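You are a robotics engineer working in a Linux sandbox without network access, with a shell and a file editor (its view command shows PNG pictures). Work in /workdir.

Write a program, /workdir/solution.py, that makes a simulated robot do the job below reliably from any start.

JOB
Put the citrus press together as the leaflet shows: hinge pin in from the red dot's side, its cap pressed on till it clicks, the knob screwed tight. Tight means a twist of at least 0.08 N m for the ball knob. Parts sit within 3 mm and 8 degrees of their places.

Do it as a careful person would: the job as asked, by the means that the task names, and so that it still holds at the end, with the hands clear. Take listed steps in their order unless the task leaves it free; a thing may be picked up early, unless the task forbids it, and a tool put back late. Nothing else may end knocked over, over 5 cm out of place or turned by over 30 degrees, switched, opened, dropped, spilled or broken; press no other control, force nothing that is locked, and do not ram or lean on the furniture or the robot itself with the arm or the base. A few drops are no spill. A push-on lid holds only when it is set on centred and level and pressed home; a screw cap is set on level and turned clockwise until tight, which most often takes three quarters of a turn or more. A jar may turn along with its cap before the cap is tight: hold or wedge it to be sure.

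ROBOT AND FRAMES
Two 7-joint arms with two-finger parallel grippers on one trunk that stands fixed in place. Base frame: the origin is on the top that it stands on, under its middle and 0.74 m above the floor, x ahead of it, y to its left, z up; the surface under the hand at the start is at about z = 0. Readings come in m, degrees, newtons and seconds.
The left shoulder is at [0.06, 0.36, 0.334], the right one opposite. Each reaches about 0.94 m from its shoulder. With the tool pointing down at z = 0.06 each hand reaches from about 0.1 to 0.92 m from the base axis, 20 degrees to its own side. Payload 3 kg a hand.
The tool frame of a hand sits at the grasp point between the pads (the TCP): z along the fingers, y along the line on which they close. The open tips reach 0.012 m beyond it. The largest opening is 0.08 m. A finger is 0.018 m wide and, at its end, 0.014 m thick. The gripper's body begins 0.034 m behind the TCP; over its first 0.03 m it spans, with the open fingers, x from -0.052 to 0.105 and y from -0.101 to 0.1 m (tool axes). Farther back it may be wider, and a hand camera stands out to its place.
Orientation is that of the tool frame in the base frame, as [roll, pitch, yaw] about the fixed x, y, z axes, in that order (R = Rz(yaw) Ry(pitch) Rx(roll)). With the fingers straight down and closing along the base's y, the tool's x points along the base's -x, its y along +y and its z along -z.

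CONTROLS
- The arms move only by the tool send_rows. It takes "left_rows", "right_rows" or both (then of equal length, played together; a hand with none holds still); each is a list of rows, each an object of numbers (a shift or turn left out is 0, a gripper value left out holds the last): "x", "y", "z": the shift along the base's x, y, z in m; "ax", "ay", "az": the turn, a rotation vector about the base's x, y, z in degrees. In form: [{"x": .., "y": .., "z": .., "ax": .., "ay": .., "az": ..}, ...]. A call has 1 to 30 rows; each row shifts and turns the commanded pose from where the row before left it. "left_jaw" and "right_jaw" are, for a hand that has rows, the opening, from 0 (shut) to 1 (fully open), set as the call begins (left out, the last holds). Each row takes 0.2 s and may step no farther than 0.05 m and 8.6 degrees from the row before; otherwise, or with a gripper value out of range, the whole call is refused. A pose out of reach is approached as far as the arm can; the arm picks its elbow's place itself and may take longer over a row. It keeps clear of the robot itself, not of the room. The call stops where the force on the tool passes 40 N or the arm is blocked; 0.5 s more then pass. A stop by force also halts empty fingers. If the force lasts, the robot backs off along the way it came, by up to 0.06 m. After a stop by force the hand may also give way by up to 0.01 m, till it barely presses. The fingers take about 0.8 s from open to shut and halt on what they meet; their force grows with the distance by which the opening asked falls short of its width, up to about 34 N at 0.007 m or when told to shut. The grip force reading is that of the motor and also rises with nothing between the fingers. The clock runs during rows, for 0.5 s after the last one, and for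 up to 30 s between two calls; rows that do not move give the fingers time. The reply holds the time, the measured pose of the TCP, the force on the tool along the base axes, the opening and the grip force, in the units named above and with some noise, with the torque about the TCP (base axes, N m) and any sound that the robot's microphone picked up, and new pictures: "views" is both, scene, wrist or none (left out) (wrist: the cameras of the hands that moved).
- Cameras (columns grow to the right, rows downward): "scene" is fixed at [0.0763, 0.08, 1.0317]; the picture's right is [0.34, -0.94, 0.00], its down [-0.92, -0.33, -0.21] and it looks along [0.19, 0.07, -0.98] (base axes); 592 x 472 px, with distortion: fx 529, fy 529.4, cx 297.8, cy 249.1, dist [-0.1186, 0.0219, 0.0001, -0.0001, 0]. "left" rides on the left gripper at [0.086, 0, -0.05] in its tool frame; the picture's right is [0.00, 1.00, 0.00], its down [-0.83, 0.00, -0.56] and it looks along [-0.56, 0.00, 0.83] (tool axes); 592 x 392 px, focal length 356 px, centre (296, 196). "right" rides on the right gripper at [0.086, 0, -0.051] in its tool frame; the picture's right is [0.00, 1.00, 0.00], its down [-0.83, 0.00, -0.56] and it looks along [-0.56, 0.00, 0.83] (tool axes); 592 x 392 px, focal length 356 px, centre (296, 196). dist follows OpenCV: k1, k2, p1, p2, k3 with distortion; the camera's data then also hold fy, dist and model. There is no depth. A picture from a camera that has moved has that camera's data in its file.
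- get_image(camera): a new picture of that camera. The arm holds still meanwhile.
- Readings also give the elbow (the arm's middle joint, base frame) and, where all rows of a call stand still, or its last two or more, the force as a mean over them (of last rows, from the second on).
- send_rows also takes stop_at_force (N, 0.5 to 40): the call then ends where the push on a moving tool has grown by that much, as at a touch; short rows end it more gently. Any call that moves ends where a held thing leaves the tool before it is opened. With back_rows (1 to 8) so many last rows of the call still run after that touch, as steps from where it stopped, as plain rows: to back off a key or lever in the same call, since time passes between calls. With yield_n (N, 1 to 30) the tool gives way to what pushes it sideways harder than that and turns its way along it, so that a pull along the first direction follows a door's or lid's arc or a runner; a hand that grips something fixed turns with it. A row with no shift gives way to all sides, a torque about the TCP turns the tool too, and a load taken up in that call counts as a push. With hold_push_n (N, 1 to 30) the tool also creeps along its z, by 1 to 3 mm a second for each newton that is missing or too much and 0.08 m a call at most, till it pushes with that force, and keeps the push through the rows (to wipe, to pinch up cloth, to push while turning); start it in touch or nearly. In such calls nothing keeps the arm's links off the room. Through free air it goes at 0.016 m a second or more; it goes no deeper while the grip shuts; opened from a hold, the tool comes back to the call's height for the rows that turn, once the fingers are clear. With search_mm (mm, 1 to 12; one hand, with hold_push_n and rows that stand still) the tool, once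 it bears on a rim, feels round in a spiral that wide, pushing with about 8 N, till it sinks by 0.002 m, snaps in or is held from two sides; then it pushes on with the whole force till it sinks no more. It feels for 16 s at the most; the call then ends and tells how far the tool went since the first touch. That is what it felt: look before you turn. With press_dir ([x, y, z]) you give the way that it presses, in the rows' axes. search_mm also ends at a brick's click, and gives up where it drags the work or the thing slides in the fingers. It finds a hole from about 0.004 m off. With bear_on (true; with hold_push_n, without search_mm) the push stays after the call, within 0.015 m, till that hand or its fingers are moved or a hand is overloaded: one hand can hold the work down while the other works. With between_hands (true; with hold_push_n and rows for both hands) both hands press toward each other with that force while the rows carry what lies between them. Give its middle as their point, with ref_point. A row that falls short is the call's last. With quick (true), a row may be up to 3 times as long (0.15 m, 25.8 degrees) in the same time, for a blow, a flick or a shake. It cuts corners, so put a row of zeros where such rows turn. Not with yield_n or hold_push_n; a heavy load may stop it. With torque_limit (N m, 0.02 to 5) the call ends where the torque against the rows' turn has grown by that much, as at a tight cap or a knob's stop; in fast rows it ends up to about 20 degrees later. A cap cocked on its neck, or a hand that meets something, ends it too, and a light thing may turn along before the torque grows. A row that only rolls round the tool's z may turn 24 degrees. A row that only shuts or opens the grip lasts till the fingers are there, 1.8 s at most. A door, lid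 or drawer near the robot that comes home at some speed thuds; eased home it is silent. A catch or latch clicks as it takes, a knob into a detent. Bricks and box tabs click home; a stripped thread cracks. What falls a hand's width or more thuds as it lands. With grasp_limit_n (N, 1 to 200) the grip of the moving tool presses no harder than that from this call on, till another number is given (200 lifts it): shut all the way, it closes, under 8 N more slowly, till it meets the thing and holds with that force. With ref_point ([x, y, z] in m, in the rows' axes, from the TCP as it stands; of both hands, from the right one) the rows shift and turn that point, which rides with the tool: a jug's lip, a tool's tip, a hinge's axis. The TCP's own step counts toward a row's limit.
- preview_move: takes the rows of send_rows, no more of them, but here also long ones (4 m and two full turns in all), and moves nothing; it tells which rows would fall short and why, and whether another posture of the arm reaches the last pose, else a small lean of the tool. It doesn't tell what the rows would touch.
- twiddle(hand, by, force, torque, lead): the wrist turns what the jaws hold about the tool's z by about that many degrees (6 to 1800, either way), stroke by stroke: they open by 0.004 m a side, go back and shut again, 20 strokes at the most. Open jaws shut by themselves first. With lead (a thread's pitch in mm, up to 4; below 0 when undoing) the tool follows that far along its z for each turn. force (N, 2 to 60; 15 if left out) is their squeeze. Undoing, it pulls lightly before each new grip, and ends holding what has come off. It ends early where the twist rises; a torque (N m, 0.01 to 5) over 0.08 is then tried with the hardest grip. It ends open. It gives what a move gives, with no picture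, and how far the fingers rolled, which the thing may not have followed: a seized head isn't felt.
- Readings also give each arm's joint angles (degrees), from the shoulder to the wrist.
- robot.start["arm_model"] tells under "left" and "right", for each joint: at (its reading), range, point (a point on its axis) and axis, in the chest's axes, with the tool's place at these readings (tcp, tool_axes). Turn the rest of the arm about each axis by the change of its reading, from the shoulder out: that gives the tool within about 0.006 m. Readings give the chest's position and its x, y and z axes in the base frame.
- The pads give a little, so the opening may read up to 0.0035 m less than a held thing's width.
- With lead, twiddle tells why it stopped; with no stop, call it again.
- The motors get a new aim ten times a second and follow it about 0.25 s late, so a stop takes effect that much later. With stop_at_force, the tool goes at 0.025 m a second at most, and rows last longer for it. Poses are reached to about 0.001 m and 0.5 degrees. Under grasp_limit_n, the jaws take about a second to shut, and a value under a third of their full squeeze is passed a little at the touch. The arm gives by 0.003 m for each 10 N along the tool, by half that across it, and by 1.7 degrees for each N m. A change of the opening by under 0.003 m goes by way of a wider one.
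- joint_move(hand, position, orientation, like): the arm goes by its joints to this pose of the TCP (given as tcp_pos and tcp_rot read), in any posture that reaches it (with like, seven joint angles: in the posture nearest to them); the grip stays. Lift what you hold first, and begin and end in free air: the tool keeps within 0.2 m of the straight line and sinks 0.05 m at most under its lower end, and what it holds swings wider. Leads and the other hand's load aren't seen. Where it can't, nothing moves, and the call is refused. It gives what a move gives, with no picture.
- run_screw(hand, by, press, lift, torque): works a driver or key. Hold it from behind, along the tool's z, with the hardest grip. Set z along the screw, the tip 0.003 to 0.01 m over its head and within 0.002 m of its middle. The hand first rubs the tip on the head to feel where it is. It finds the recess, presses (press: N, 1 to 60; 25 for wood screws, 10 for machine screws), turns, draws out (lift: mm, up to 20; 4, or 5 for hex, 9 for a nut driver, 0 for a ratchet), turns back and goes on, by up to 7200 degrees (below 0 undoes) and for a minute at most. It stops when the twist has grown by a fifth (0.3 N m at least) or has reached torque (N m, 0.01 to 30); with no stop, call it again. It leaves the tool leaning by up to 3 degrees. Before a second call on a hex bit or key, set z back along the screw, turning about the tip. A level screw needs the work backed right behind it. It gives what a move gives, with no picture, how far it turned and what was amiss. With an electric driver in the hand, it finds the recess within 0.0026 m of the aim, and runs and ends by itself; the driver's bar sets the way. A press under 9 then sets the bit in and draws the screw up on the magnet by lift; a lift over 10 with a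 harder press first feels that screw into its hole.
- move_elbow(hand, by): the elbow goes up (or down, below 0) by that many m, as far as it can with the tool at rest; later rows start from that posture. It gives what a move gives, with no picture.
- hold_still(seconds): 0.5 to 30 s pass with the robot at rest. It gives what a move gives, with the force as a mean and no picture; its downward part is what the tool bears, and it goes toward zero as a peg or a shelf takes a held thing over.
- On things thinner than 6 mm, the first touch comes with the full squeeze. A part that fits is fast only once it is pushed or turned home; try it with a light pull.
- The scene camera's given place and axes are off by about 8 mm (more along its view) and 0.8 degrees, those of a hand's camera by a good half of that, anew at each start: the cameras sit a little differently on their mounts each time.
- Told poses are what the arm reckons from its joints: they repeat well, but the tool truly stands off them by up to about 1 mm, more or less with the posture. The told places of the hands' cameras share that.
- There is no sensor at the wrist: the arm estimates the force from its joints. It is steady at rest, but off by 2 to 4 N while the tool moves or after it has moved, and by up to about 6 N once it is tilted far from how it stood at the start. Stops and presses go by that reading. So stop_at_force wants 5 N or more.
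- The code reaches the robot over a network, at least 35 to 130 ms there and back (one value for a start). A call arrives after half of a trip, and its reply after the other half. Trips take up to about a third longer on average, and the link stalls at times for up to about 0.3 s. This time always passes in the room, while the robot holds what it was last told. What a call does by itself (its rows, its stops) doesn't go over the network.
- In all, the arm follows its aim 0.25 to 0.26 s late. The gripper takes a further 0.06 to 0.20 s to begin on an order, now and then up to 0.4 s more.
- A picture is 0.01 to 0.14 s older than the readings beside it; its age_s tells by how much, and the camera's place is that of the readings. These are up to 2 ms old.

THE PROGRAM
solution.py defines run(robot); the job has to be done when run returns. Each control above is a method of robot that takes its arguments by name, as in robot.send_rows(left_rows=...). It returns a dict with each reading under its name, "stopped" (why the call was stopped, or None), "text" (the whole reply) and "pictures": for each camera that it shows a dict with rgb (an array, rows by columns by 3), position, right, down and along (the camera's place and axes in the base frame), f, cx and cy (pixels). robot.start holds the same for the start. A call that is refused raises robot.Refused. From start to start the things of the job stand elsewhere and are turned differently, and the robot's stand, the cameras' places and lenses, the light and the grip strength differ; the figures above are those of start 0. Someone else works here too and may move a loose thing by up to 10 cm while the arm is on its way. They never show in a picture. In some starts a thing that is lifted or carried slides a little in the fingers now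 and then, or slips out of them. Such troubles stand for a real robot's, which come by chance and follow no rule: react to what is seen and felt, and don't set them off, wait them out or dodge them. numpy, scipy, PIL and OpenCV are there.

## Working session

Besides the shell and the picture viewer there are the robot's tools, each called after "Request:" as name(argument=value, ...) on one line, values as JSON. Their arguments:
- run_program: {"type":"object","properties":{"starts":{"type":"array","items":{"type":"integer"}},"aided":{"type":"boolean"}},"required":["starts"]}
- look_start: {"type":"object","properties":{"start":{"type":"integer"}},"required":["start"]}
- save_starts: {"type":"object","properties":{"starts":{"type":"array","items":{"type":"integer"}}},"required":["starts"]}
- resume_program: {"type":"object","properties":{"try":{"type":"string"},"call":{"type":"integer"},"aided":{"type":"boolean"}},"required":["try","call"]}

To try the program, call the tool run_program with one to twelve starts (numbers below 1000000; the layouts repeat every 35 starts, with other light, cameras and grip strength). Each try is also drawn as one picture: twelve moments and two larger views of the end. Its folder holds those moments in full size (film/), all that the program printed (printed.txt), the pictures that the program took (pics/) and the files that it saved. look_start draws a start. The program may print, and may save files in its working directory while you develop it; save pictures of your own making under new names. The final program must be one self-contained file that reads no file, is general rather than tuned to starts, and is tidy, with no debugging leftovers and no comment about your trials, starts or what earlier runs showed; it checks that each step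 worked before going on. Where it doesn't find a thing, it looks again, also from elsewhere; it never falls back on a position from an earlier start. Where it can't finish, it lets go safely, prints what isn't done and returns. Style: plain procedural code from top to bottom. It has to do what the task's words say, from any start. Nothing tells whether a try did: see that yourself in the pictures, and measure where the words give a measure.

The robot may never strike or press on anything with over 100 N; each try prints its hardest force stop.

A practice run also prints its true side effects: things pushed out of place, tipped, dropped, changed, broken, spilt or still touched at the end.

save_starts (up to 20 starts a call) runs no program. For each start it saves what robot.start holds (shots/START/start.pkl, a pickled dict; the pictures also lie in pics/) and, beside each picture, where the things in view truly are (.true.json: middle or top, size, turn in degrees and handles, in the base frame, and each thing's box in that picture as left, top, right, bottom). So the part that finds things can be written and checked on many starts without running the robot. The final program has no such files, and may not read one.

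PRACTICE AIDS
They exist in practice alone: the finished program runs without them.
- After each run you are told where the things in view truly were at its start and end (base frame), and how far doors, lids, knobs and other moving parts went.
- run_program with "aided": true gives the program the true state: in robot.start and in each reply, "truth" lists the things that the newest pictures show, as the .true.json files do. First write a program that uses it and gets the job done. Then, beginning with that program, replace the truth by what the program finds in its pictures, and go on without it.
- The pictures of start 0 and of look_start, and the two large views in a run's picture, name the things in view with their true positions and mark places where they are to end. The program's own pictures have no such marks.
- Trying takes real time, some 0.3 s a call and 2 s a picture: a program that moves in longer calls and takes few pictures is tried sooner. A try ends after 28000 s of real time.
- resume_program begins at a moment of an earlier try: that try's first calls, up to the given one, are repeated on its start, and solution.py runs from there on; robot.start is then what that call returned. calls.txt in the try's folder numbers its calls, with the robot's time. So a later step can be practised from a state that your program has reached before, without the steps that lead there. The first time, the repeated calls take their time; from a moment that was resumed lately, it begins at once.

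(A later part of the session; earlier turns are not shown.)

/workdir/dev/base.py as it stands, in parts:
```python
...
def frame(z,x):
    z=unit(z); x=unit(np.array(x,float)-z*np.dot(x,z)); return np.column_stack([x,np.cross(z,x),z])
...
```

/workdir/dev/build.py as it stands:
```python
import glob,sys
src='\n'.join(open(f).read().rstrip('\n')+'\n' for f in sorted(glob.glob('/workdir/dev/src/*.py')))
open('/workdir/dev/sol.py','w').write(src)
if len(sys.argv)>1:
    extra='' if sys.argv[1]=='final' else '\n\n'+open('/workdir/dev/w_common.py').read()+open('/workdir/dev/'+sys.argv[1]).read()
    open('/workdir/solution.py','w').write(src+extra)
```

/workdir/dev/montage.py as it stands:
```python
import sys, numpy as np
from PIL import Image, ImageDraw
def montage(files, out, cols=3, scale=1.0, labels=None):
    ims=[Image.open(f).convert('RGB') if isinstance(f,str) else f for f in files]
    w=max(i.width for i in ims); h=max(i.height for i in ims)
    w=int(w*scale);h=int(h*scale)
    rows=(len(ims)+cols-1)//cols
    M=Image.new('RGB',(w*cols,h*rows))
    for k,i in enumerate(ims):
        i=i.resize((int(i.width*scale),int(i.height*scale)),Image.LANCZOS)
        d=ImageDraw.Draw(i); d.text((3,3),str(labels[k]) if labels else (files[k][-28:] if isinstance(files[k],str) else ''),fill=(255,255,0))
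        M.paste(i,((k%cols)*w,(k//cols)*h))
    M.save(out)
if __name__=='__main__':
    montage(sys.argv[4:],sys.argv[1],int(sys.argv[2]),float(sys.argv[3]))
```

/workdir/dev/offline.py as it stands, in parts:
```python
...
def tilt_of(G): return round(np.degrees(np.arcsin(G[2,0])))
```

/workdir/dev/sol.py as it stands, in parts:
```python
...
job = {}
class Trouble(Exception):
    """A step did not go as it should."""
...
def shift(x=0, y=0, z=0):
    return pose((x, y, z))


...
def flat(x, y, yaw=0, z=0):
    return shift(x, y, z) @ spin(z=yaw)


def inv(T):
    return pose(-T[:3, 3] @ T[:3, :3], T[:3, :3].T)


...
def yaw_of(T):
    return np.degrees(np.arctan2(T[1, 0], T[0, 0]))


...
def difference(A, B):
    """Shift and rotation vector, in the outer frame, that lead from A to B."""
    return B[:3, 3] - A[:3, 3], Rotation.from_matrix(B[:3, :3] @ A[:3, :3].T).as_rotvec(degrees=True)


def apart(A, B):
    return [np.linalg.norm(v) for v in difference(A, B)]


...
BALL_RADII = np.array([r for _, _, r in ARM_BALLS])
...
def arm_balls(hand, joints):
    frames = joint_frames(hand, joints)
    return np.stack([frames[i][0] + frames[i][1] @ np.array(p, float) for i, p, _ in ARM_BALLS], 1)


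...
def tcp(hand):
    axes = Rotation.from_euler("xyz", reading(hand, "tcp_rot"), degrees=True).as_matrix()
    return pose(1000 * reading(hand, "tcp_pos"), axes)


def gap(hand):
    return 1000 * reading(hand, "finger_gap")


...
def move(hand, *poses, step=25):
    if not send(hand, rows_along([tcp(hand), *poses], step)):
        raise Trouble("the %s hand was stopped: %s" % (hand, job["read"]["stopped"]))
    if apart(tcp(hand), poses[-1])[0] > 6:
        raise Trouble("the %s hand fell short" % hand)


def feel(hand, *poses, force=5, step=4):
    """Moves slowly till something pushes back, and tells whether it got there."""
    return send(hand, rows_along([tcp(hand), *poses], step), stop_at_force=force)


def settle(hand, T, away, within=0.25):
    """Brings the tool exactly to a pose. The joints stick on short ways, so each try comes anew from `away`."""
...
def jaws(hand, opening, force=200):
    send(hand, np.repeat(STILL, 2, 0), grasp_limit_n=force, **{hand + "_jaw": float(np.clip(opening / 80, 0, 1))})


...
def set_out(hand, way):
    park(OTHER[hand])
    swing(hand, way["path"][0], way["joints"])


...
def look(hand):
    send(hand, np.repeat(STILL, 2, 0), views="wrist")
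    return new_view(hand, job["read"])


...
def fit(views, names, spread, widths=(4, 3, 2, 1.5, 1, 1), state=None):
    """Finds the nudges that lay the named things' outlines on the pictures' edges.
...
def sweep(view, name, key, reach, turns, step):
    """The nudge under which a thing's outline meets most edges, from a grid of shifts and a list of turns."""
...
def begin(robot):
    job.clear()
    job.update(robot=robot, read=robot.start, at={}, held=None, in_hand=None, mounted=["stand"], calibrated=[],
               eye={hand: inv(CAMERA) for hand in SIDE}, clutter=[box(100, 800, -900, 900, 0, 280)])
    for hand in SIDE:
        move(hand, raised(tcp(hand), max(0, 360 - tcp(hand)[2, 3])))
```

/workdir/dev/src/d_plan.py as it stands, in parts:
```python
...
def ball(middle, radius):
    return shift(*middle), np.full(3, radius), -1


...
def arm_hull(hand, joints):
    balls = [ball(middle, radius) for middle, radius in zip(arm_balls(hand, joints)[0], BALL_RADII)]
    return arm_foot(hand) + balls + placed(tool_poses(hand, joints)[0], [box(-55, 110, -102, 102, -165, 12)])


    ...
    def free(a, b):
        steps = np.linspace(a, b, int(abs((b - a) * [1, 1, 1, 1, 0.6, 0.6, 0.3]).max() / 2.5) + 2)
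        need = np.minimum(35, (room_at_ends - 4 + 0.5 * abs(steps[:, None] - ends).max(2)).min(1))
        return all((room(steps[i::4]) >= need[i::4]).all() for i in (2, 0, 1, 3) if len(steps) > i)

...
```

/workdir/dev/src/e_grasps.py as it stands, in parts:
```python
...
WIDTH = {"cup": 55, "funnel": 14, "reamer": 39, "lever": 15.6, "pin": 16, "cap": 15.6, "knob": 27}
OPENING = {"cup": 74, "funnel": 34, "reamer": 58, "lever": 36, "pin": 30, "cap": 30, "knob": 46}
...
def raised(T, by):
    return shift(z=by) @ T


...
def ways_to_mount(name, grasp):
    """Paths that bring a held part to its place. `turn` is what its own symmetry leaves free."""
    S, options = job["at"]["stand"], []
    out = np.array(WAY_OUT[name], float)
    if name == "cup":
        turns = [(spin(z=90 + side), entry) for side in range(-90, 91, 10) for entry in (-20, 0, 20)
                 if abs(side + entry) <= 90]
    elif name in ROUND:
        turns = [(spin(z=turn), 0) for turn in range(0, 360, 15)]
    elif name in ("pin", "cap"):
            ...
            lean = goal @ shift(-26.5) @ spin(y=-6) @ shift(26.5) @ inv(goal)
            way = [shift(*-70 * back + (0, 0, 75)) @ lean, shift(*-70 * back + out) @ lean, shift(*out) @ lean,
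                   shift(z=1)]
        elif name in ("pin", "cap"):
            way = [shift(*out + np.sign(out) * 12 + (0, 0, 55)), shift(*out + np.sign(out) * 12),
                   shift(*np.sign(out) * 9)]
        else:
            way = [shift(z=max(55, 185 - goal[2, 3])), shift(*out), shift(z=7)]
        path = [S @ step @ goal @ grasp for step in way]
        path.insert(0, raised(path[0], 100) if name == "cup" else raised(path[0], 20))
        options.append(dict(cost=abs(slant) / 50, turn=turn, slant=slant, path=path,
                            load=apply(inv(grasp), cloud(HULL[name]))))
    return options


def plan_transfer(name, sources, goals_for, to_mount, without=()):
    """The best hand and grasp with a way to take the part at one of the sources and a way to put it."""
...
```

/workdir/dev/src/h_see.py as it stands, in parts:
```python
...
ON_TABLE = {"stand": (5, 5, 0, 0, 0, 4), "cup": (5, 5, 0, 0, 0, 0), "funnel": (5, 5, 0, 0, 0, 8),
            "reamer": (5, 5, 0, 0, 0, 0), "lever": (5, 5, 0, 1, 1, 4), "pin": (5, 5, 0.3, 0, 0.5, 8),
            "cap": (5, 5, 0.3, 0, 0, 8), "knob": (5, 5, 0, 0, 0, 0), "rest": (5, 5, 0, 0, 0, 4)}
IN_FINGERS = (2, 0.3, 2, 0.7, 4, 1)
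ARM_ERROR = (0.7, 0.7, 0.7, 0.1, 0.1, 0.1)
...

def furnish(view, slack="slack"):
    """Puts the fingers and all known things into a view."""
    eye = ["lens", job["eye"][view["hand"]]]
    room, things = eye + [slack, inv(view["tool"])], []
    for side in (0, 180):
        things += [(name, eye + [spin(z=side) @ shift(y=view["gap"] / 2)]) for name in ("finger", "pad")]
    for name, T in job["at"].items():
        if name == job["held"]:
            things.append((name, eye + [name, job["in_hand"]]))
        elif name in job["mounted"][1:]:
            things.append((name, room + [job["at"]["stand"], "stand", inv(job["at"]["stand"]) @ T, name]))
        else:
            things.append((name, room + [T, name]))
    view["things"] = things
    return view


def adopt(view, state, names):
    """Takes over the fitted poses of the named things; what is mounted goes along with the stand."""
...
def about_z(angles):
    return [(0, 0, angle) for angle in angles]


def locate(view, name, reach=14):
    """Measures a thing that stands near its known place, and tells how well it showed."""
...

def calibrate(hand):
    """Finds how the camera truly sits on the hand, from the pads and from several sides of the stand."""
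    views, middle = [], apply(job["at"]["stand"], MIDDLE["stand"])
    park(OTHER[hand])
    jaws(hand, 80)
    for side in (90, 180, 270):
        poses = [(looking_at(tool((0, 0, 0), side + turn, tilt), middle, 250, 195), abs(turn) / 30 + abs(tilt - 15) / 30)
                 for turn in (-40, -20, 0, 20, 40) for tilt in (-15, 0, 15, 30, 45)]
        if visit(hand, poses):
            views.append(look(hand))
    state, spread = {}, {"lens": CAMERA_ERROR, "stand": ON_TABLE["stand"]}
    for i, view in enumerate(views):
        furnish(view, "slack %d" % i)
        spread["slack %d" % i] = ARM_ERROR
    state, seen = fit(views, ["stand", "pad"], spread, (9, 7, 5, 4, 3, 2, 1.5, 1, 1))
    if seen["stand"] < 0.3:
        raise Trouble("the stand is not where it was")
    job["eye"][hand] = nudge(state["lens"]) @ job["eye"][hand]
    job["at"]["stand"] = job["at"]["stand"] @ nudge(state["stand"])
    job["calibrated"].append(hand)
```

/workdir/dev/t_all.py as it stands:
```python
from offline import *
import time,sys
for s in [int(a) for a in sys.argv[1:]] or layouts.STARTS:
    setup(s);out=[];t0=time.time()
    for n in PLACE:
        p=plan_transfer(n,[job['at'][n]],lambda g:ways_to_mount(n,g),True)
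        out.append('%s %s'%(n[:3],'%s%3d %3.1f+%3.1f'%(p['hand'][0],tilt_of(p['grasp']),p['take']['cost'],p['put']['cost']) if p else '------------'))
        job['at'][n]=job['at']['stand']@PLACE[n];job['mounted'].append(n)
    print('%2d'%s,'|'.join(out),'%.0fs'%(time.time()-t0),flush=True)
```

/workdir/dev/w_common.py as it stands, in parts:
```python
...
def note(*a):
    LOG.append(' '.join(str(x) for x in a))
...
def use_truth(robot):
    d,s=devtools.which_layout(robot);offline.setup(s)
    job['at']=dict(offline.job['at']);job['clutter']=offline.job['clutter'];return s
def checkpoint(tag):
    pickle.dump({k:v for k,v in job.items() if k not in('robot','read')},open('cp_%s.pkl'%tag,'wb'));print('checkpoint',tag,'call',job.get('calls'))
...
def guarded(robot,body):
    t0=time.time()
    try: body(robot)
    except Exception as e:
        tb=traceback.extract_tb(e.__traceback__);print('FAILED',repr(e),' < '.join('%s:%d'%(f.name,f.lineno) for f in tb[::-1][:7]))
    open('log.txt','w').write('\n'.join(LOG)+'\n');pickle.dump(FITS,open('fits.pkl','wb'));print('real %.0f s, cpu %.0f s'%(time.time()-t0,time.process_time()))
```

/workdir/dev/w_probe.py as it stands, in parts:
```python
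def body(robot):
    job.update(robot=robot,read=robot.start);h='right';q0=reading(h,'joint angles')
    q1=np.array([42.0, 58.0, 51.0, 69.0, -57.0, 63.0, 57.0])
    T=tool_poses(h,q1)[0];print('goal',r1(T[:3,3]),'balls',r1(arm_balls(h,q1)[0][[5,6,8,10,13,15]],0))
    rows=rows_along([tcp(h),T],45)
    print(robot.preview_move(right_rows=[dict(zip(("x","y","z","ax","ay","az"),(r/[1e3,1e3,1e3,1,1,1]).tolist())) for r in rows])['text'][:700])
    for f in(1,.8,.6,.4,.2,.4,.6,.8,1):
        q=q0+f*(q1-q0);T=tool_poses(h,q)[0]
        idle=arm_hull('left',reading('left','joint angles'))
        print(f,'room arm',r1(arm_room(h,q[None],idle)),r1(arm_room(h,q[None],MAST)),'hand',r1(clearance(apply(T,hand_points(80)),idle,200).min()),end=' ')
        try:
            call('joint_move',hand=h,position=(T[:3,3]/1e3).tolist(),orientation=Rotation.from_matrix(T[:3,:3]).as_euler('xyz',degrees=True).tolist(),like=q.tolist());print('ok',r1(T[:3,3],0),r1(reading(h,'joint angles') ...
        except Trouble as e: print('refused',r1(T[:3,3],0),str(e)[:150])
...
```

```bash
cd /workdir/dev && python3 - <<'EOF'
import re
p='src/d_plan.py';s=open(p).read()
s=s.replace("balls = [ball(middle, radius) for middle, radius in zip(arm_balls(hand, joints)[0], BALL_RADII)]","balls = [ball(middle, radius + 22) for middle, radius in zip(arm_balls(hand, joints)[0], BALL_RADII)]")
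open(p,'w').write(s)
p='src/e_grasps.py';s=open(p).read()
s=s.replace("""        path = [S @ step @ goal @ grasp for step in way]
""","""        way = [step @ goal for step in way]
        path = [S @ step @ grasp for step in way]
""").replace("options.append(dict(cost=abs(slant) / 50, turn=turn, slant=slant, path=path,\n                            load=","options.append(dict(cost=abs(slant) / 50, goal=goal, way=way, path=path,\n                            load=")
s=s.replace('''"""Paths that bring a held part to its place. `turn` is what its own symmetry leaves free."""''','''"""Paths that bring a held part to its place. `way` and `goal` are the part's poses in the stand's frame."""''')
open(p,'w').write(s)
p='src/h_see.py';s=open(p).read()
s=s.replace("""            things.append((name, room + [job["at"]["stand"], "stand", inv(job["at"]["stand"]) @ T, name]))
""","""            things.append((name, room + [upright(stand), "stand", inv(stand) @ T, name]))
""").replace("""            things.append((name, room + [T, name]))
""","""            things.append((name, room + [upright(T) if name == "stand" else T, name]))
""").replace("""    room, things = eye + [slack, inv(view["tool"])], []
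""","""    room, stand, things = eye + [slack, inv(view["tool"])], job["at"].get("stand"), []
""").replace('''def furnish(''','''def upright(T, z=0):
    return flat(T[0, 3], T[1, 3], yaw_of(T), z)


def furnish(''')
s=s.replace('''def calibrate(''','''def check_grip(view):
    """Measures how the held part sits in the fingers."""
    name = job["held"]
    state = sweep(furnish(view), name, name, (6, 0, 6), [(0, turn, 0) for turn in range(-12, 13, 3)], 0.5)
    state, seen = fit([view], [name], {name: IN_FINGERS}, state=state)
    adopt(view, state, [name])
    return seen[name]


def check_stand(view, loose=()):
    """Measures the stand and, of the parts on it, those named as loose."""
    names = job["mounted"]
    state = sweep(furnish(view), "stand", "stand", (4, 4, 0), about_z([-2, -1, 0, 1, 2]), 0.5)
    spread = {"stand": ON_TABLE["stand"], "slack": ARM_ERROR, **{name: PLAY[name] for name in names[1:]}}
    state, seen = fit([view], names, spread, state=state)
    adopt(view, state, names)
    return seen


def calibrate(''').replace('''IN_FINGERS =''','''PLAY = {"cup": (2, 2, 0, 0, 0, 0), "funnel": (0.7, 0.7, 0.2, 0.3, 0.3, 3), "reamer": (0.8, 0.8, 0.2, 0.3, 0.3, 0),
        "lever": (1, 1.5, 0.7, 1, 0.7, 1), "pin": (3, 0.1, 0.1, 0, 0.3, 0.3), "cap": (3, 0.2, 0.2, 0, 1, 1),
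        "knob": (1, 1, 3, 1, 1, 0)}
IN_FINGERS =''')
open(p,'w').write(s)
open('src/j_steps.py','w').write('''
# ---------------------------------------------------------------- taking and putting

class Lost(Trouble):
    """A thing is not where it was last seen."""


def fetch(name, plan):
    hand, take = plan["hand"], plan["take"]
    if hand not in job["calibrated"]:
        calibrate(hand)
    jaws(hand, OPENING[name])
    set_out(hand, take)
    for _ in range(4):
        before = job["at"][name]
        if locate(look(hand), name) < 0.3:
            raise Lost(name)
        G = job["at"][name] @ take["turn"] @ plan["grasp"]
        if apart(tcp(hand), raised(G, 55))[0] < 3:
            break
        move(hand, raised(G, 55))
    move(hand, raised(G, 20))
    if not feel(hand, G, force=7):
        raise Trouble("the fingers met something over the %s" % name)
    job["in_hand"] = inv(tcp(hand)) @ job["at"][name] @ take["turn"]
    job["in_hand"][1, 3] = 0
    jaws(hand, 0)
    if abs(gap(hand) + 1.5 - WIDTH[name]) > 4:
        raise Trouble("the fingers missed the %s" % name)
    job["held"] = name
    move(hand, raised(G, 10), step=5)
    move(hand, raised(G, 55))
    check_grip(look(hand))


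def aim(step):
    """The tool pose that brings the held part to a pose in the stand's frame."""
    return job["at"]["stand"] @ step @ inv(job["in_hand"])


def sight(hand):
    view = look(hand)
    check_grip(view)
    return check_stand(view)


def miss(name, goal):
    return difference(goal, inv(job["at"]["stand"]) @ job["at"][name])


def let_go(hand):
    name = job["held"]
    job["at"][name] = tcp(hand) @ job["in_hand"]
    jaws(hand, OPENING[name])
    job["held"] = None


def mount_cup(hand, put):
    high, low, inside, _ = put["way"]
    move(hand, aim(high))
    sight(hand)
    move(hand, aim(low))
    sight(hand)
    if not feel(hand, aim(inside), aim(shift(z=3) @ put["goal"]), aim(put["goal"]), force=7):
        print("cup stopped")
    sight(hand)
    print("cup", np.round(miss("cup", put["goal"]), 1).tolist())
    let_go(hand)
    job["mounted"].append("cup")
    move(hand, aim(shift(*(low - inside)[:3, 3]) @ put["goal"]), aim(high))
    check_stand(look(hand))


def mount_from_above(hand, put):
    name = job["held"]
    high, near, _ = put["way"]
    move(hand, aim(high))
    sight(hand)
    move(hand, aim(shift(z=5) @ near))
    sight(hand)
    settle(hand, aim(shift(z=3) @ near), (0, 0, 10))
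    if not feel(hand, aim(put["goal"]), force=6, step=2):
        print(name, "stopped")
    sight(hand)
    print(name, np.round(miss(name, put["goal"]), 1).tolist())
    let_go(hand)
    job["mounted"].append(name)
    move(hand, raised(tcp(hand), 55))
    check_stand(look(hand))
    print(name, np.round(miss(name, put["goal"]), 1).tolist())
''')
open('w_steps.py','w').write('''def body(robot):
    begin(robot);use_truth(robot)
    for name in ('cup','funnel','reamer','lever'):
        plan=plan_transfer(name,[job['at'][name]],lambda g:ways_to_mount(name,g),True)
        note('PLAN',name,plan['hand'],offline.tilt_of(plan['grasp']),plan['cost'])
        fetch(name,plan);checkpoint(name+'_held')
        set_out(plan['hand'],plan['put'])
        (mount_cup if name=='cup' else mount_from_above)(plan['hand'],plan['put']);checkpoint(name+'_done')
def run(robot): guarded(robot,body)
''')
EOF
python3 build.py w_steps.py && python3 t_all.py 3 4 7 12 14
```

```text
 3 cup l 60 4.4+2.7|fun l 15 2.3+2.3|rea r  0 1.0+0.6|lev l-30 1.7+5.3|pin l  0 1.6+7.4|cap r  0 1.4+1.8|kno r  0 2.9+0.7 4s
 4 cup l 60 2.1+2.8|fun l 30 0.4+0.5|rea r 45 3.1+1.2|lev l 30 0.5+3.6|pin l  0 1.5+1.4|cap l 15 2.9+1.2|kno l 45 2.9+0.3 6s
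 7 cup l 60 5.0+2.9|fun l 15 1.4+2.1|rea l  0 0.6+0.2|lev r 15 0.7+0.6|pin l  0 1.7+1.0|cap r  0 1.6+1.3|kno r 30 3.8+0.4 4s
12 cup l 60 1.8+3.4|fun r 15 2.6+1.1|rea r  0 0.8+0.7|lev r 15 0.7+0.5|pin l-15 2.1+1.5|cap r  0 1.3+1.1|kno r  0 2.3+0.3 5s
14 cup l 60 4.3+2.8|fun r  0 1.7+2.3|rea r  0 0.8+0.3|lev r  0 0.8+0.5|pin l  0 1.7+1.2|cap r  0 1.2+1.5|kno r 15 2.9+0.3 4s
```

Request:
run_program(starts=[12], aided=true)

```text
start 12: the program ran to its end; ended at 238 s after 148 calls; force stops 0; side effects: none; picture: runs/014_start12/film.png
truly, at the start (base frame, m): green press stand middle [0.213, 0.081, 0.08], turned 154.0 degrees; juice cup middle [0.281, 0.397, 0.031], turned -148.0 degrees; juice funnel middle [0.43, 0.365, 0.016], turned -171.0 degrees; reamer cone middle [0.413, 0.087, 0.018], turned -56.0 degrees; press lever middle [0.329, 0.252, 0.031], turned -94.0 degrees; hinge pin middle [0.433, -0.069, 0.02], turned -74.0 degrees; pin cap middle [0.428, -0.017, 0.02], turned 72.0 degrees; ball knob middle [0.304, -0.052, 0.015], turned 48.0 degrees; citrus press leaflet middle [0.617, 0.183, 0.133], turned -92.0 degrees; pin rest middle [0.431, -0.051, 0.01], turned -85.0 degrees; hexagon drive nut middle [0.41, -0.2, 0.007], turned -80.0 degrees; guide bush middle [0.32, -0.2, 0.009], turned -90.0 degrees; brass band middle [0.43, -0.285, 0.004], turned -90.0 degrees
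truly, at the end (base frame, m): green press stand middle [0.213, 0.081, 0.08], turned 154.0 degrees; juice cup middle [0.221, 0.095, 0.043], turned 174.0 degrees; juice funnel middle [0.232, 0.089, 0.098], turned -25.0 degrees; reamer cone middle [0.22, 0.094, 0.121], turned 139.0 degrees; press lever middle [0.229, 0.114, 0.137], turned 154.0 degrees; hinge pin middle [0.433, -0.069, 0.02], turned -74.0 degrees; pin cap middle [0.428, -0.017, 0.02], turned 72.0 degrees; ball knob middle [0.304, -0.052, 0.015], turned 48.0 degrees; pin rest middle [0.431, -0.051, 0.01], turned -85.0 degrees; hexagon drive nut middle [0.41, -0.2, 0.007], turned -80.0 degrees; citrus press leaflet middle [0.617, 0.183, 0.133], turned -92.0 degrees
checkpoint cup_held call 28
cup stopped
cup [[-0.8, -0.3, 0.8], [-0.3, 0.3, 0.0]]
checkpoint cup_done call 39
checkpoint funnel_held call 68
funnel stopped
funnel [[0.8, 1.0, 8.9], [-0.2, 0.3, 2.1]]
funnel [[1.2, 1.4, 8.9], [-0.3, 0.4, 2.9]]
checkpoint funnel_done call 88
checkpoint reamer_held call 101
reamer [[-0.2, 0.5, 0.7], [1.5, 0.1, -0.0]]
reamer [[-0.0, 1.2, 0.6], [1.5, 0.1, -0.0]]
checkpoint reamer_done call 119
checkpoint lever_held call 131
lever [[0.2, 1.2, 0.7], [0.4, 0.2, 0.0]]
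lever [[0.2, 1.1, 0.6], [0.6, 0.1, 0.1]]
checkpoint lever_done call 148
real 445 s, cpu 19 s
```

```bash
cd /workdir/dev && grep -v "visit/swing\|park/swing\|set_out/swing" ../runs/014_start12/log.txt | cut -c1-250 | sed -e "s/'left_rows': //; s/'right_rows': //; s/2 rows sum \[0.0, 0.0, 0.0, 0.0, 0.0, 0.0\]/still/" | grep -v "/look " | head -90
```

```text
#1 1s body/begin/move l {'3 rows sum [0.0, 0.0, 72.7, 0.0, 0.0, 0.0]'} -> [411.2, 504.1, 361.1] gap 80.1 F [-1.6, -0.9, -1.1] 
#2 2s body/begin/move r {'4 rows sum [0.0, 0.0, 89.4, 0.0, 0.0, 0.0]'} -> [566.2, 30.5, 360.6] gap 80.1 F [-0.4, -0.9, 0.8] 
PLAN cup left 60 5.19974709250076
#6 11s fetch/calibrate/jaws l {'still', 'grasp_limit_n': 200, 'left_jaw': 1.0} -> [411.4, 504.0, 359.8] gap 80.1 F [-0.5, -0.3, 0.5] 
   FIT0 calibrate {'lens': [-1.44, 0.29, -4.39, -0.29, 0.44, 0.53], 'stand': [-0.85, 0.17, 0.0, -0.0, -0.0, -0.63]} {'stand': 0.66, 'pad': 0.59}
#16 30s body/fetch/jaws l {'still', 'grasp_limit_n': 200, 'left_jaw': 0.925} -> [213.4, 26.7, 226.2] gap 73.9 F [0.2, 0.6, -0.2] 
   FIT1 locate {'cup': [0.03, 0.29, -0.0, -0.0, 0.0, -0.0], 'slack': [-0.55, -0.0, 0.32, -0.0, -0.02, -0.0]} {'cup': 0.89}
#21 39s body/fetch/move l {'3 rows sum [-27.9, -53.6, -18.0, -0.1, 0.0, 0.2]'} -> [285.5, 404.7, 88.6] gap 73.9 F [0.1, -0.7, 2.5] 
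   FIT2 locate {'cup': [-0.46, -0.08, -0.0, -0.0, 0.0, -0.0], 'slack': [-0.0, -0.0, 0.0, -0.0, -0.02, -0.0]} {'cup': 0.89}
#23 41s body/fetch/move l {'2 rows sum [0.2, 0.4, -35.2, 0.1, 0.0, -0.3]'} -> [286.0, 404.9, 53.2] gap 73.9 F [-1.4, -1.9, 1.1] 
#24 43s body/fetch/feel l {'5 rows sum [-0.3, 0.1, -19.9, 0.3, 0.0, 0.3]', 'stop_at_force': 7} -> [285.5, 405.0, 33.4] gap 73.9 F [-1.6, -0.4, 3.3] 
#25 44s body/fetch/jaws l {'still', 'grasp_limit_n': 200, 'left_jaw': 0.0} -> [285.5, 404.9, 33.5] gap 53.5 F [-1.7, -0.4, 3.2] 
#26 45s body/fetch/move l {'2 rows sum [0.2, 0.1, 9.8, -0.4, 0.1, -0.2]'} -> [285.3, 405.0, 42.7] gap 53.5 F [-1.5, -2.4, -0.3] 
#27 46s body/fetch/move l {'2 rows sum [0.4, 0.0, 45.6, 0.2, 0.0, -0.3]'} -> [285.9, 404.4, 89.0] gap 53.5 F [-3.4, -1.4, -0.9] 
   FIT3 check_grip {'cup': [0.46, 0.01, -0.39, 0.04, -0.43, 0.13]} {'cup': 0.82}
#31 52s body/mount_cup/move l {'5 rows sum [0.9, -1.9, -100.9, 0.4, 0.3, -0.6]'} -> [301.9, 104.1, 119.6] gap 53.5 F [-1.4, -1.5, 2.8] 
   FIT4 check_grip {'cup': [-0.0, 0.01, -0.02, 0.01, -0.01, -0.07]} {'cup': 0.82}
   FIT5 check_stand {'stand': [0.02, -0.65, 0.0, 0.0, 0.0, 0.09], 'slack': [0.17, 0.01, -0.08, 0.01, -0.03, 0.03]} {'stand': 0.63}
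#33 55s body/mount_cup/move l {'3 rows sum [0.4, 0.4, -68.4, -0.3, -0.1, 0.2]'} -> [302.7, 103.7, 51.9] gap 53.5 F [-2.8, -2.3, 1.9] 
   FIT6 check_grip {'cup': [0.0, 0.02, -0.01, -0.01, -0.0, -0.06]} {'cup': 0.83}
   FIT7 check_stand {'stand': [0.03, 0.02, 0.0, -0.0, 0.0, -0.17], 'slack': [0.31, 0.0, -0.14, 0.01, -0.01, 0.02]} {'stand': 0.57}
#35 62s body/mount_cup/feel l {'21 rows sum [-73.1, -5.0, -7.7, 2.1, -5.6, 0.0]', 'stop_at_force': 7} -> [229.5, 98.4, 45.4] gap 53.5 F [-2.3, -0.8, 2.2] stopped in row 21 (left hand): the force on the tool changed by as much as was aske
   FIT8 check_grip {'cup': [0.03, -0.0, -0.02, 0.02, -0.28, -0.02]} {'cup': 0.75}
   FIT9 check_stand {'stand': [0.18, 0.29, 0.0, 0.0, 0.0, 0.18], 'slack': [0.33, -0.0, -0.18, 0.05, -0.06, 0.09]} {'stand': 0.58}
#37 65s mount_cup/let_go/jaws l {'still', 'grasp_limit_n': 200, 'left_jaw': 0.925} -> [229.5, 98.4, 45.3] gap 73.6 F [-2.4, -1.4, 2.0] 
#38 67s body/mount_cup/move l {'7 rows sum [72.5, 5.9, 76.0, -2.5, 5.9, -0.1]'} -> [302.2, 104.8, 121.1] gap 73.6 F [-1.5, -1.3, 0.9] 
   FIT10 check_stand {'stand': [0.02, -0.36, 0.0, 0.0, -0.0, -0.06], 'slack': [0.04, 0.0, -0.02, -0.0, 0.01, -0.01], 'cup': [0.49, 0.13, -0.0, -0.0, -0.0, -0.0]} {'stand': 0.64, 'cup': 0.65}
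PLAN funnel right 15 4.022035517367146
#43 76s fetch/calibrate/jaws r {'still', 'grasp_limit_n': 200, 'right_jaw': 1.0} -> [419.0, -611.8, 465.7] gap 80.1 F [1.9, 0.8, 2.1] 
   FIT11 calibrate {'lens': [0.95, 0.09, 5.4, 0.23, 0.37, -0.2], 'stand': [0.37, 0.9, 0.0, 0.0, -0.0, 0.23]} {'stand': 0.7, 'pad': 0.54}
#57 104s body/fetch/jaws r {'still', 'grasp_limit_n': 200, 'right_jaw': 0.425} -> [214.1, 68.5, 235.0] gap 34.2 F [1.2, 0.7, 1.8] 
   FIT12 locate {'funnel': [0.65, 0.2, -0.0, -0.0, -0.0, -0.29], 'slack': [-0.07, -0.0, 0.27, 0.0, -0.01, 0.0]} {'funnel': 0.79}
#61 110s body/fetch/move r {'2 rows sum [-25.4, -3.5, -17.4, 0.1, 0.0, -0.5]'} -> [390.4, 359.4, 85.1] gap 34.2 F [2.8, -0.2, 1.9] 
   FIT13 locate {'funnel': [-0.19, 0.2, -0.0, -0.0, -0.0, -0.08], 'slack': [-0.04, 0.0, 0.15, 0.0, -0.01, 0.0]} {'funnel': 0.7}
#63 112s body/fetch/move r {'2 rows sum [-0.1, -0.5, -35.0, 0.1, 0.0, 0.1]'} -> [389.9, 358.4, 49.3] gap 34.2 F [-0.4, -0.8, 1.2] 
#64 114s body/fetch/feel r {'5 rows sum [0.4, 0.3, -19.6, -0.2, 0.0, 0.1]', 'stop_at_force': 7} -> [390.4, 359.0, 30.6] gap 34.2 F [0.0, 1.6, 1.5] 
#65 115s body/fetch/jaws r {'still', 'grasp_limit_n': 200, 'right_jaw': 0.0} -> [390.4, 359.0, 30.6] gap 13.7 F [0.4, 1.7, 1.3] 
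#66 116s body/fetch/move r {'2 rows sum [-0.1, -0.3, 9.1, -0.2, 0.0, 0.1]'} -> [390.5, 358.5, 39.5] gap 13.7 F [1.2, 1.0, -1.6] 
#67 117s body/fetch/move r {'2 rows sum [-0.2, 0.2, 45.2, 0.3, -0.1, 0.1]'} -> [390.2, 358.8, 83.9] gap 13.7 F [1.6, 0.0, -0.3] 
   FIT14 check_grip {'funnel': [0.19, 0.1, -0.08, -0.04, -0.09, 0.21]} {'funnel': 0.63}
#74 128s body/mount_from_above/move r {'1 rows sum [-0.3, -0.1, -19.8, 0.1, 0.3, 0.6]'} -> [268.0, 71.7, 215.2] gap 13.7 F [1.6, -2.3, 1.6] 
   FIT15 check_grip {'funnel': [-0.09, 0.02, 0.03, 0.02, 0.01, -0.09]} {'funnel': 0.72}
   FIT16 check_stand {'stand': [-0.11, 0.61, 0.0, -0.0, -0.0, 0.31], 'slack': [0.06, -0.01, -0.23, 0.0, 0.01, -0.0], 'cup': [-0.56, 0.05, 0.0, -0.0, -0.0, 0.0]} {'stand': 0.76, 'cup': 0.71}
#76 131s body/mount_from_above/move r {'4 rows sum [-0.6, -0.4, -78.5, -0.3, -0.2, 0.2]'} -> [268.1, 71.2, 136.8] gap 13.7 F [-0.4, 1.1, 1.2] 
   FIT17 check_grip {'funnel': [-0.0, 0.03, 0.02, 0.01, 0.02, -0.04]} {'funnel': 0.72}
   FIT18 check_stand {'stand': [0.34, -0.1, -0.0, -0.0, 0.0, 1.65], 'slack': [-0.12, 0.0, 0.46, -0.01, -0.03, -0.0], 'cup': [-0.21, 0.91, -0.0, 0.0, 0.0, 0.0]} {'stand': 0.39, 'cup': 0.98}
#78 134s body/mount_from_above/settle r {'4 rows sum [-0.5, 1.6, -3.0, -0.1, 0.2, 1.3]'} -> [266.9, 72.7, 133.9] gap 13.7 F [1.0, -2.0, 1.8] 
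#79 135s body/mount_from_above/settle r {'4 rows sum [0.4, 0.1, 0.1, -0.1, -0.2, 0.4]'} -> [267.4, 72.5, 133.9] gap 13.7 F [1.4, -0.9, 1.2] 
#80 136s body/mount_from_above/settle r {'4 rows sum [-0.1, 0.3, 0.1, 0.5, -0.3, -0.2]'} -> [267.4, 73.5, 134.1] gap 13.7 F [-0.2, 0.0, 0.7] 
#81 138s body/mount_from_above/settle r {'4 rows sum [-0.1, -0.7, -0.1, 0.0, 0.3, -0.1]'} -> [267.5, 72.4, 134.0] gap 13.7 F [1.4, -2.0, 0.6] 
#82 139s body/mount_from_above/settle r {'4 rows sum [-0.2, 0.4, 0.0, -0.1, -0.1, 0.0]'} -> [266.9, 72.6, 133.6] gap 13.7 F [0.9, -0.8, 1.5] 
#83 140s body/mount_from_above/settle r {'4 rows sum [0.4, 0.2, 0.4, -0.1, -0.1, 0.0]'} -> [267.4, 73.0, 134.3] gap 13.7 F [0.2, -2.0, 1.8] 
#84 143s body/mount_from_above/feel r {'12 rows sum [-0.1, -0.2, -22.3, -0.1, -0.1, 0.0]', 'stop_at_force': 6} -> [267.3, 72.9, 121.7] gap 13.7 F [0.5, -1.3, 0.5] stopped in row 9 (right hand): the force on the tool changed by as much a
   FIT19 check_grip {'funnel': [0.0, 0.01, -0.01, 0.05, 0.06, -0.02]} {'funnel': 0.72}
   FIT20 check_stand {'stand': [-0.41, -1.17, -0.0, 0.0, -0.0, -2.07], 'slack': [-0.01, 0.02, 0.02, 0.01, 0.02, 0.01], 'cup': [1.46, -0.14, -0.0, 0.0, -0.0, -0.0]} {'stand': 0.64, 'cup': 0.97}
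#86 146s mount_from_above/let_go/jaws r {'still', 'grasp_limit_n': 200, 'right_jaw': 0.425} -> [267.3, 72.9, 121.6] gap 33.6 F [0.3, -0.6, 1.2] 
#87 147s body/mount_from_above/move r {'3 rows sum [0.0, 0.0, 55.0, 0.0, 0.0, 0.0]'} -> [266.9, 72.9, 176.9] gap 33.6 F [1.9, -1.1, -1.6] 
   FIT21 check_stand {'stand': [-0.71, 0.75, -0.0, 0.0, -0.0, 0.02], 'slack': [-0.04, -0.02, 0.09, 0.01, 0.04, 0.0], 'cup': [0.19, -0.82, -0.0, -0.0, -0.0, 0.0], 'funnel': [-0.34, -0.36, -0.04, 0.06, -0.02, 0.85]} {'stand': 0.61, 'cup': 0.53, 'funnel
PLAN reamer right 0 1.463295337169799
#89 151s body/fetch/jaws r {'still', 'grasp_limit_n': 200, 'right_jaw': 0.725} -> [267.0, 72.9, 176.5] gap 57.7 F [1.2, 0.2, -2.3] 
   FIT22 locate {'reamer': [0.09, -0.52, -0.0, 0.0, 0.0, 0.0], 'slack': [-0.0, 0.0, 0.16, 0.0, 0.0, -0.0]} {'reamer': 0.8}
#94 160s body/fetch/move r {'1 rows sum [-4.2, -3.0, -13.2, -0.1, -0.1, 0.1]'} -> [412.3, 86.1, 78.6] gap 57.7 F [1.8, -0.7, 2.8] 
   FIT23 locate {'reamer': [0.05, 0.03, 0.0, -0.0, 0.0, -0.0], 'slack': [0.0, -0.0, -0.09, 0.0, -0.0, 0.0]} {'reamer': 0.8}
#96 162s body/fetch/move r {'2 rows sum [0.4, 0.5, -34.8, -0.1, -0.1, 0.1]'} -> [412.7, 86.2, 43.8] gap 57.7 F [1.3, 0.8, 1.1] 
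#97 164s body/fetch/feel r {'5 rows sum [0.0, 0.4, -19.9, 0.2, 0.1, -0.3]', 'stop_at_force': 7} -> [413.0, 87.3, 24.6] gap 57.7 F [-0.2, 0.0, 1.6] 
#98 165s body/fetch/jaws r {'still', 'grasp_limit_n': 200, 'right_jaw': 0.0} -> [412.9, 87.4, 24.7] gap 38.4 F [-0.7, 0.2, 1.4] 
#99 166s body/fetch/move r {'2 rows sum [-0.2, -0.8, 9.2, 0.1, 0.1, 0.3]'} -> [412.3, 86.4, 33.0] gap 38.4 F [1.5, -1.0, -0.8] 
#100 167s body/fetch/move r {'2 rows sum [0.4, 0.2, 45.9, 0.1, 0.0, -0.2]'} -> [412.6, 86.6, 78.7] gap 38.4 F [0.9, -0.6, 0.2] 
   FIT24 check_grip {'reamer': [-0.09, -0.09, 0.01, 0.15, 0.29, 0.03]} {'reamer': 0.72}
#105 176s body/mount_from_above/move r {'1 rows sum [-0.5, -0.4, -19.5, 0.3, -0.2, -0.4]'} -> [220.9, 93.7, 209.3] gap 38.4 F [0.2, 1.7, 1.6] 
   FIT25 check_grip {'reamer': [0.05, -0.01, -0.06, 0.03, -0.29, 0.01]} {'reamer': 0.63}
   FIT26 check_stand {'stand': [0.45, -0.11, 0.0, -0.0, -0.0, -0.04], 'slack': [-0.0, 0.01, -0.74, -0.04, 0.0, 0.0], 'cup': [-0.83, 0.25, -0.0, 0.0, -0.0, 0.0], 'funnel': [0.15, -0.21, -0.02, 0.1, 0.01, 0.75]} {'stand': 0.71, 'cup': 0.7, 'funnel': 0.
#107 179s body/mount_from_above/move r {'3 rows sum [-0.7, 0.1, -65.4, -0.1, 0.4, 0.2]'} -> [220.0, 94.1, 143.4] gap 38.4 F [0.9, 1.5, 1.3] 
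   FIT27 check_grip {'reamer': [-0.03, 0.02, 0.04, 0.07, 0.07, 0.01]} {'reamer': 0.67}
   FIT28 check_stand {'stand': [-0.27, -0.0, 0.0, 0.0, 0.0, -0.07], 'slack': [-0.0, 0.0, -1.06, 0.03, 0.05, 0.0], 'cup': [-0.51, -0.57, 0.0, 0.0, -0.0, 0.0], 'funnel': [0.08, 0.17, -0.0, -0.01, 0.04, -0.57]} {'stand': 0.57, 'cup': 0.92, 'funnel': 0.2
#109 182s body/mount_from_above/settle r {'4 rows sum [0.1, 0.2, -2.1, 0.0, -0.1, 0.0]'} -> [219.8, 94.0, 141.9] gap 38.4 F [0.2, -1.5, 0.2] 
#110 183s body/mount_from_above/settle r {'4 rows sum [0.4, 0.1, 0.3, 0.0, -0.1, 0.0]'} -> [220.7, 94.3, 142.1] gap 38.4 F [1.4, 0.5, 2.9] 
#111 184s body/mount_from_above/settle r {'4 rows sum [-0.5, -0.2, 0.1, 0.0, -0.1, 0.0]'} -> [219.4, 94.3, 142.5] gap 38.4 F [-2.2, -1.1, -0.1] 
#112 186s body/mount_from_above/settle r {'4 rows sum [0.8, -0.2, -0.3, 0.0, 0.4, 0.0]'} -> [220.5, 94.3, 142.0] gap 38.4 F [-0.7, 0.6, 2.1] 
#113 187s body/mount_from_above/settle r {'4 rows sum [-0.3, -0.2, 0.2, 0.0, -0.1, 0.0]'} -> [220.7, 94.1, 142.4] gap 38.4 F [2.8, 0.8, 0.7] 
#114 188s body/mount_from_above/settle r {'4 rows sum [-0.5, 0.0, -0.2, -0.1, -0.1, 0.0]'} -> [220.0, 94.0, 141.9] gap 38.4 F [1.9, 0.1, 2.8] 
#115 191s body/mount_from_above/feel r {'7 rows sum [0.2, 0.1, -13.7, -0.1, -0.1, 0.0]', 'stop_at_force': 6} -> [219.9, 94.0, 128.7] gap 38.4 F [2.9, -1.2, 3.6] 
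   FIT29 check_grip {'reamer': [-0.41, 0.01, 0.01, -0.09, 1.36, 0.02]} {'reamer': 0.67}
   FIT30 check_stand {'stand': [0.17, -0.0, 0.0, 0.0, 0.0, -0.01], 'slack': [0.0, 0.0, -0.86, 0.01, 0.01, -0.0], 'cup': [-0.09, -0.11, 0.0, -0.0, -0.0, -0.0], 'funnel': [0.04, -0.06, 0.01, -0.01, 0.02, -1.33]} {'stand': 0.49, 'cup': 0.91, 'funnel': 0
#117 193s mount_from_above/let_go/jaws r {'still', 'grasp_limit_n': 200, 'right_jaw': 0.725} -> [220.0, 93.8, 128.6] gap 58.5 F [2.7, -0.7, 3.3] 
#118 194s body/mount_from_above/move r {'3 rows sum [0.0, 0.0, 55.0, 0.0, 0.0, 0.0]'} -> [220.6, 93.6, 183.2] gap 58.5 F [-0.2, -1.1, 0.0] 
   FIT31 check_stand {'stand': [0.06, -0.24, 0.0, 0.0, -0.0, 0.09], 'slack': [-0.0, -0.0, -0.83, -0.01, 0.02, -0.0], 'cup': [-0.03, -0.04, 0.0, 0.0, -0.0, -0.0], 'funnel': [-0.1, -1.41, -0.05, 0.18, -0.01, 2.1], 'reamer': [0.7, 0.01, -0.04, -0.01, 0.
PLAN lever right 15 1.2778710733483458
#120 197s body/fetch/jaws r {'still', 'grasp_limit_n': 200, 'right_jaw': 0.45} -> [220.4, 93.8, 183.0] gap 36.4 F [0.8, -2.4, -0.1] 
   FIT32 locate {'lever': [0.18, -0.77, -0.0, -0.05, -0.2, 0.2], 'slack': [-0.02, 0.0, 0.07, -0.0, -0.0, -0.0]} {'lever': 0.72}
```

View /workdir/runs/014_start12/film.png

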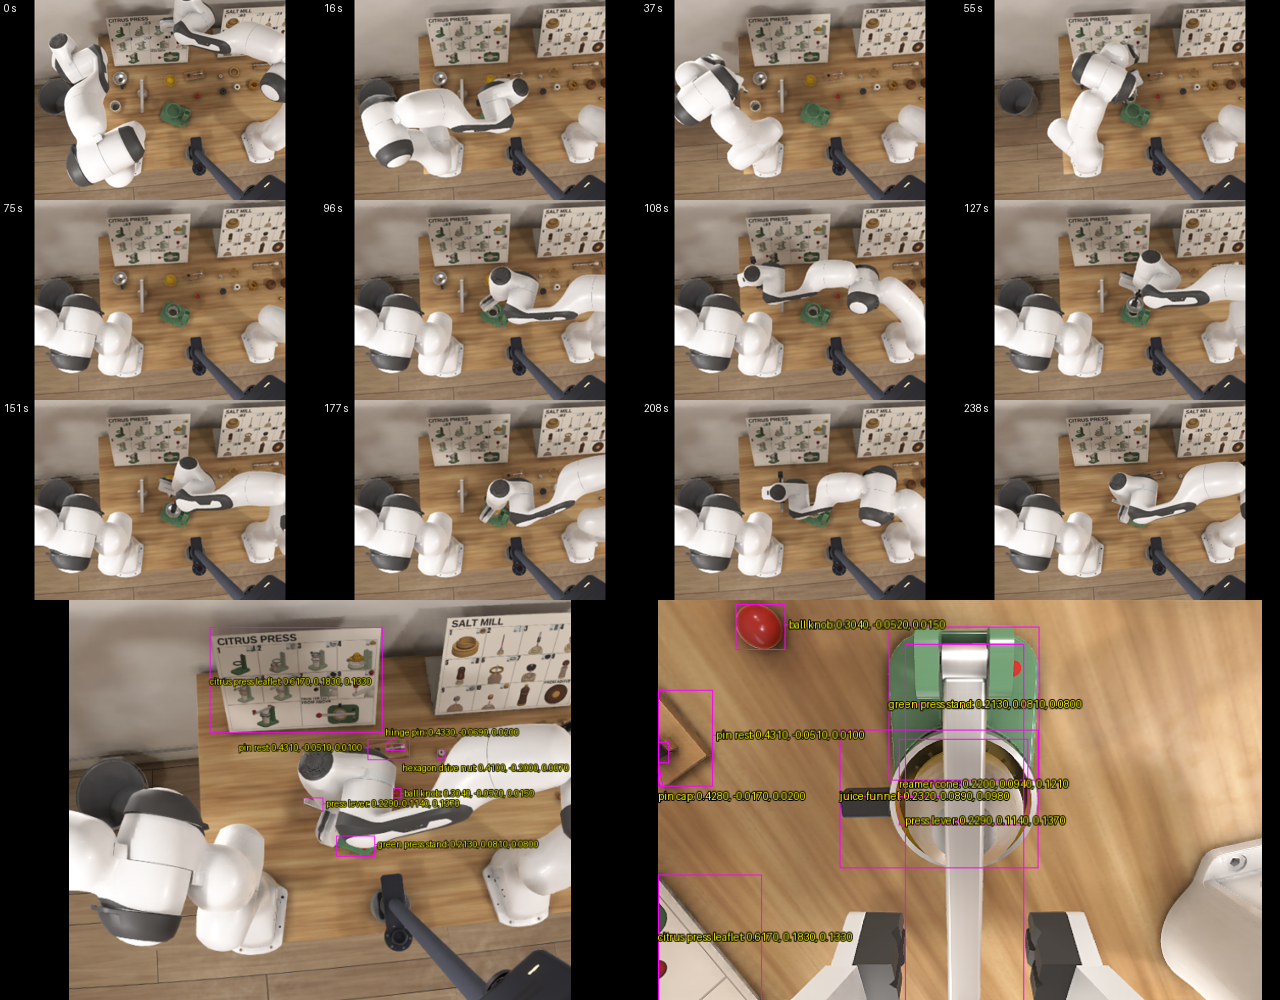

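```bash
cd /workdir/dev && python3 showfit.py 014_start12 1 5 7 9 10 16 18 20 21 26 28 30 31
```

```text
(no output)
```

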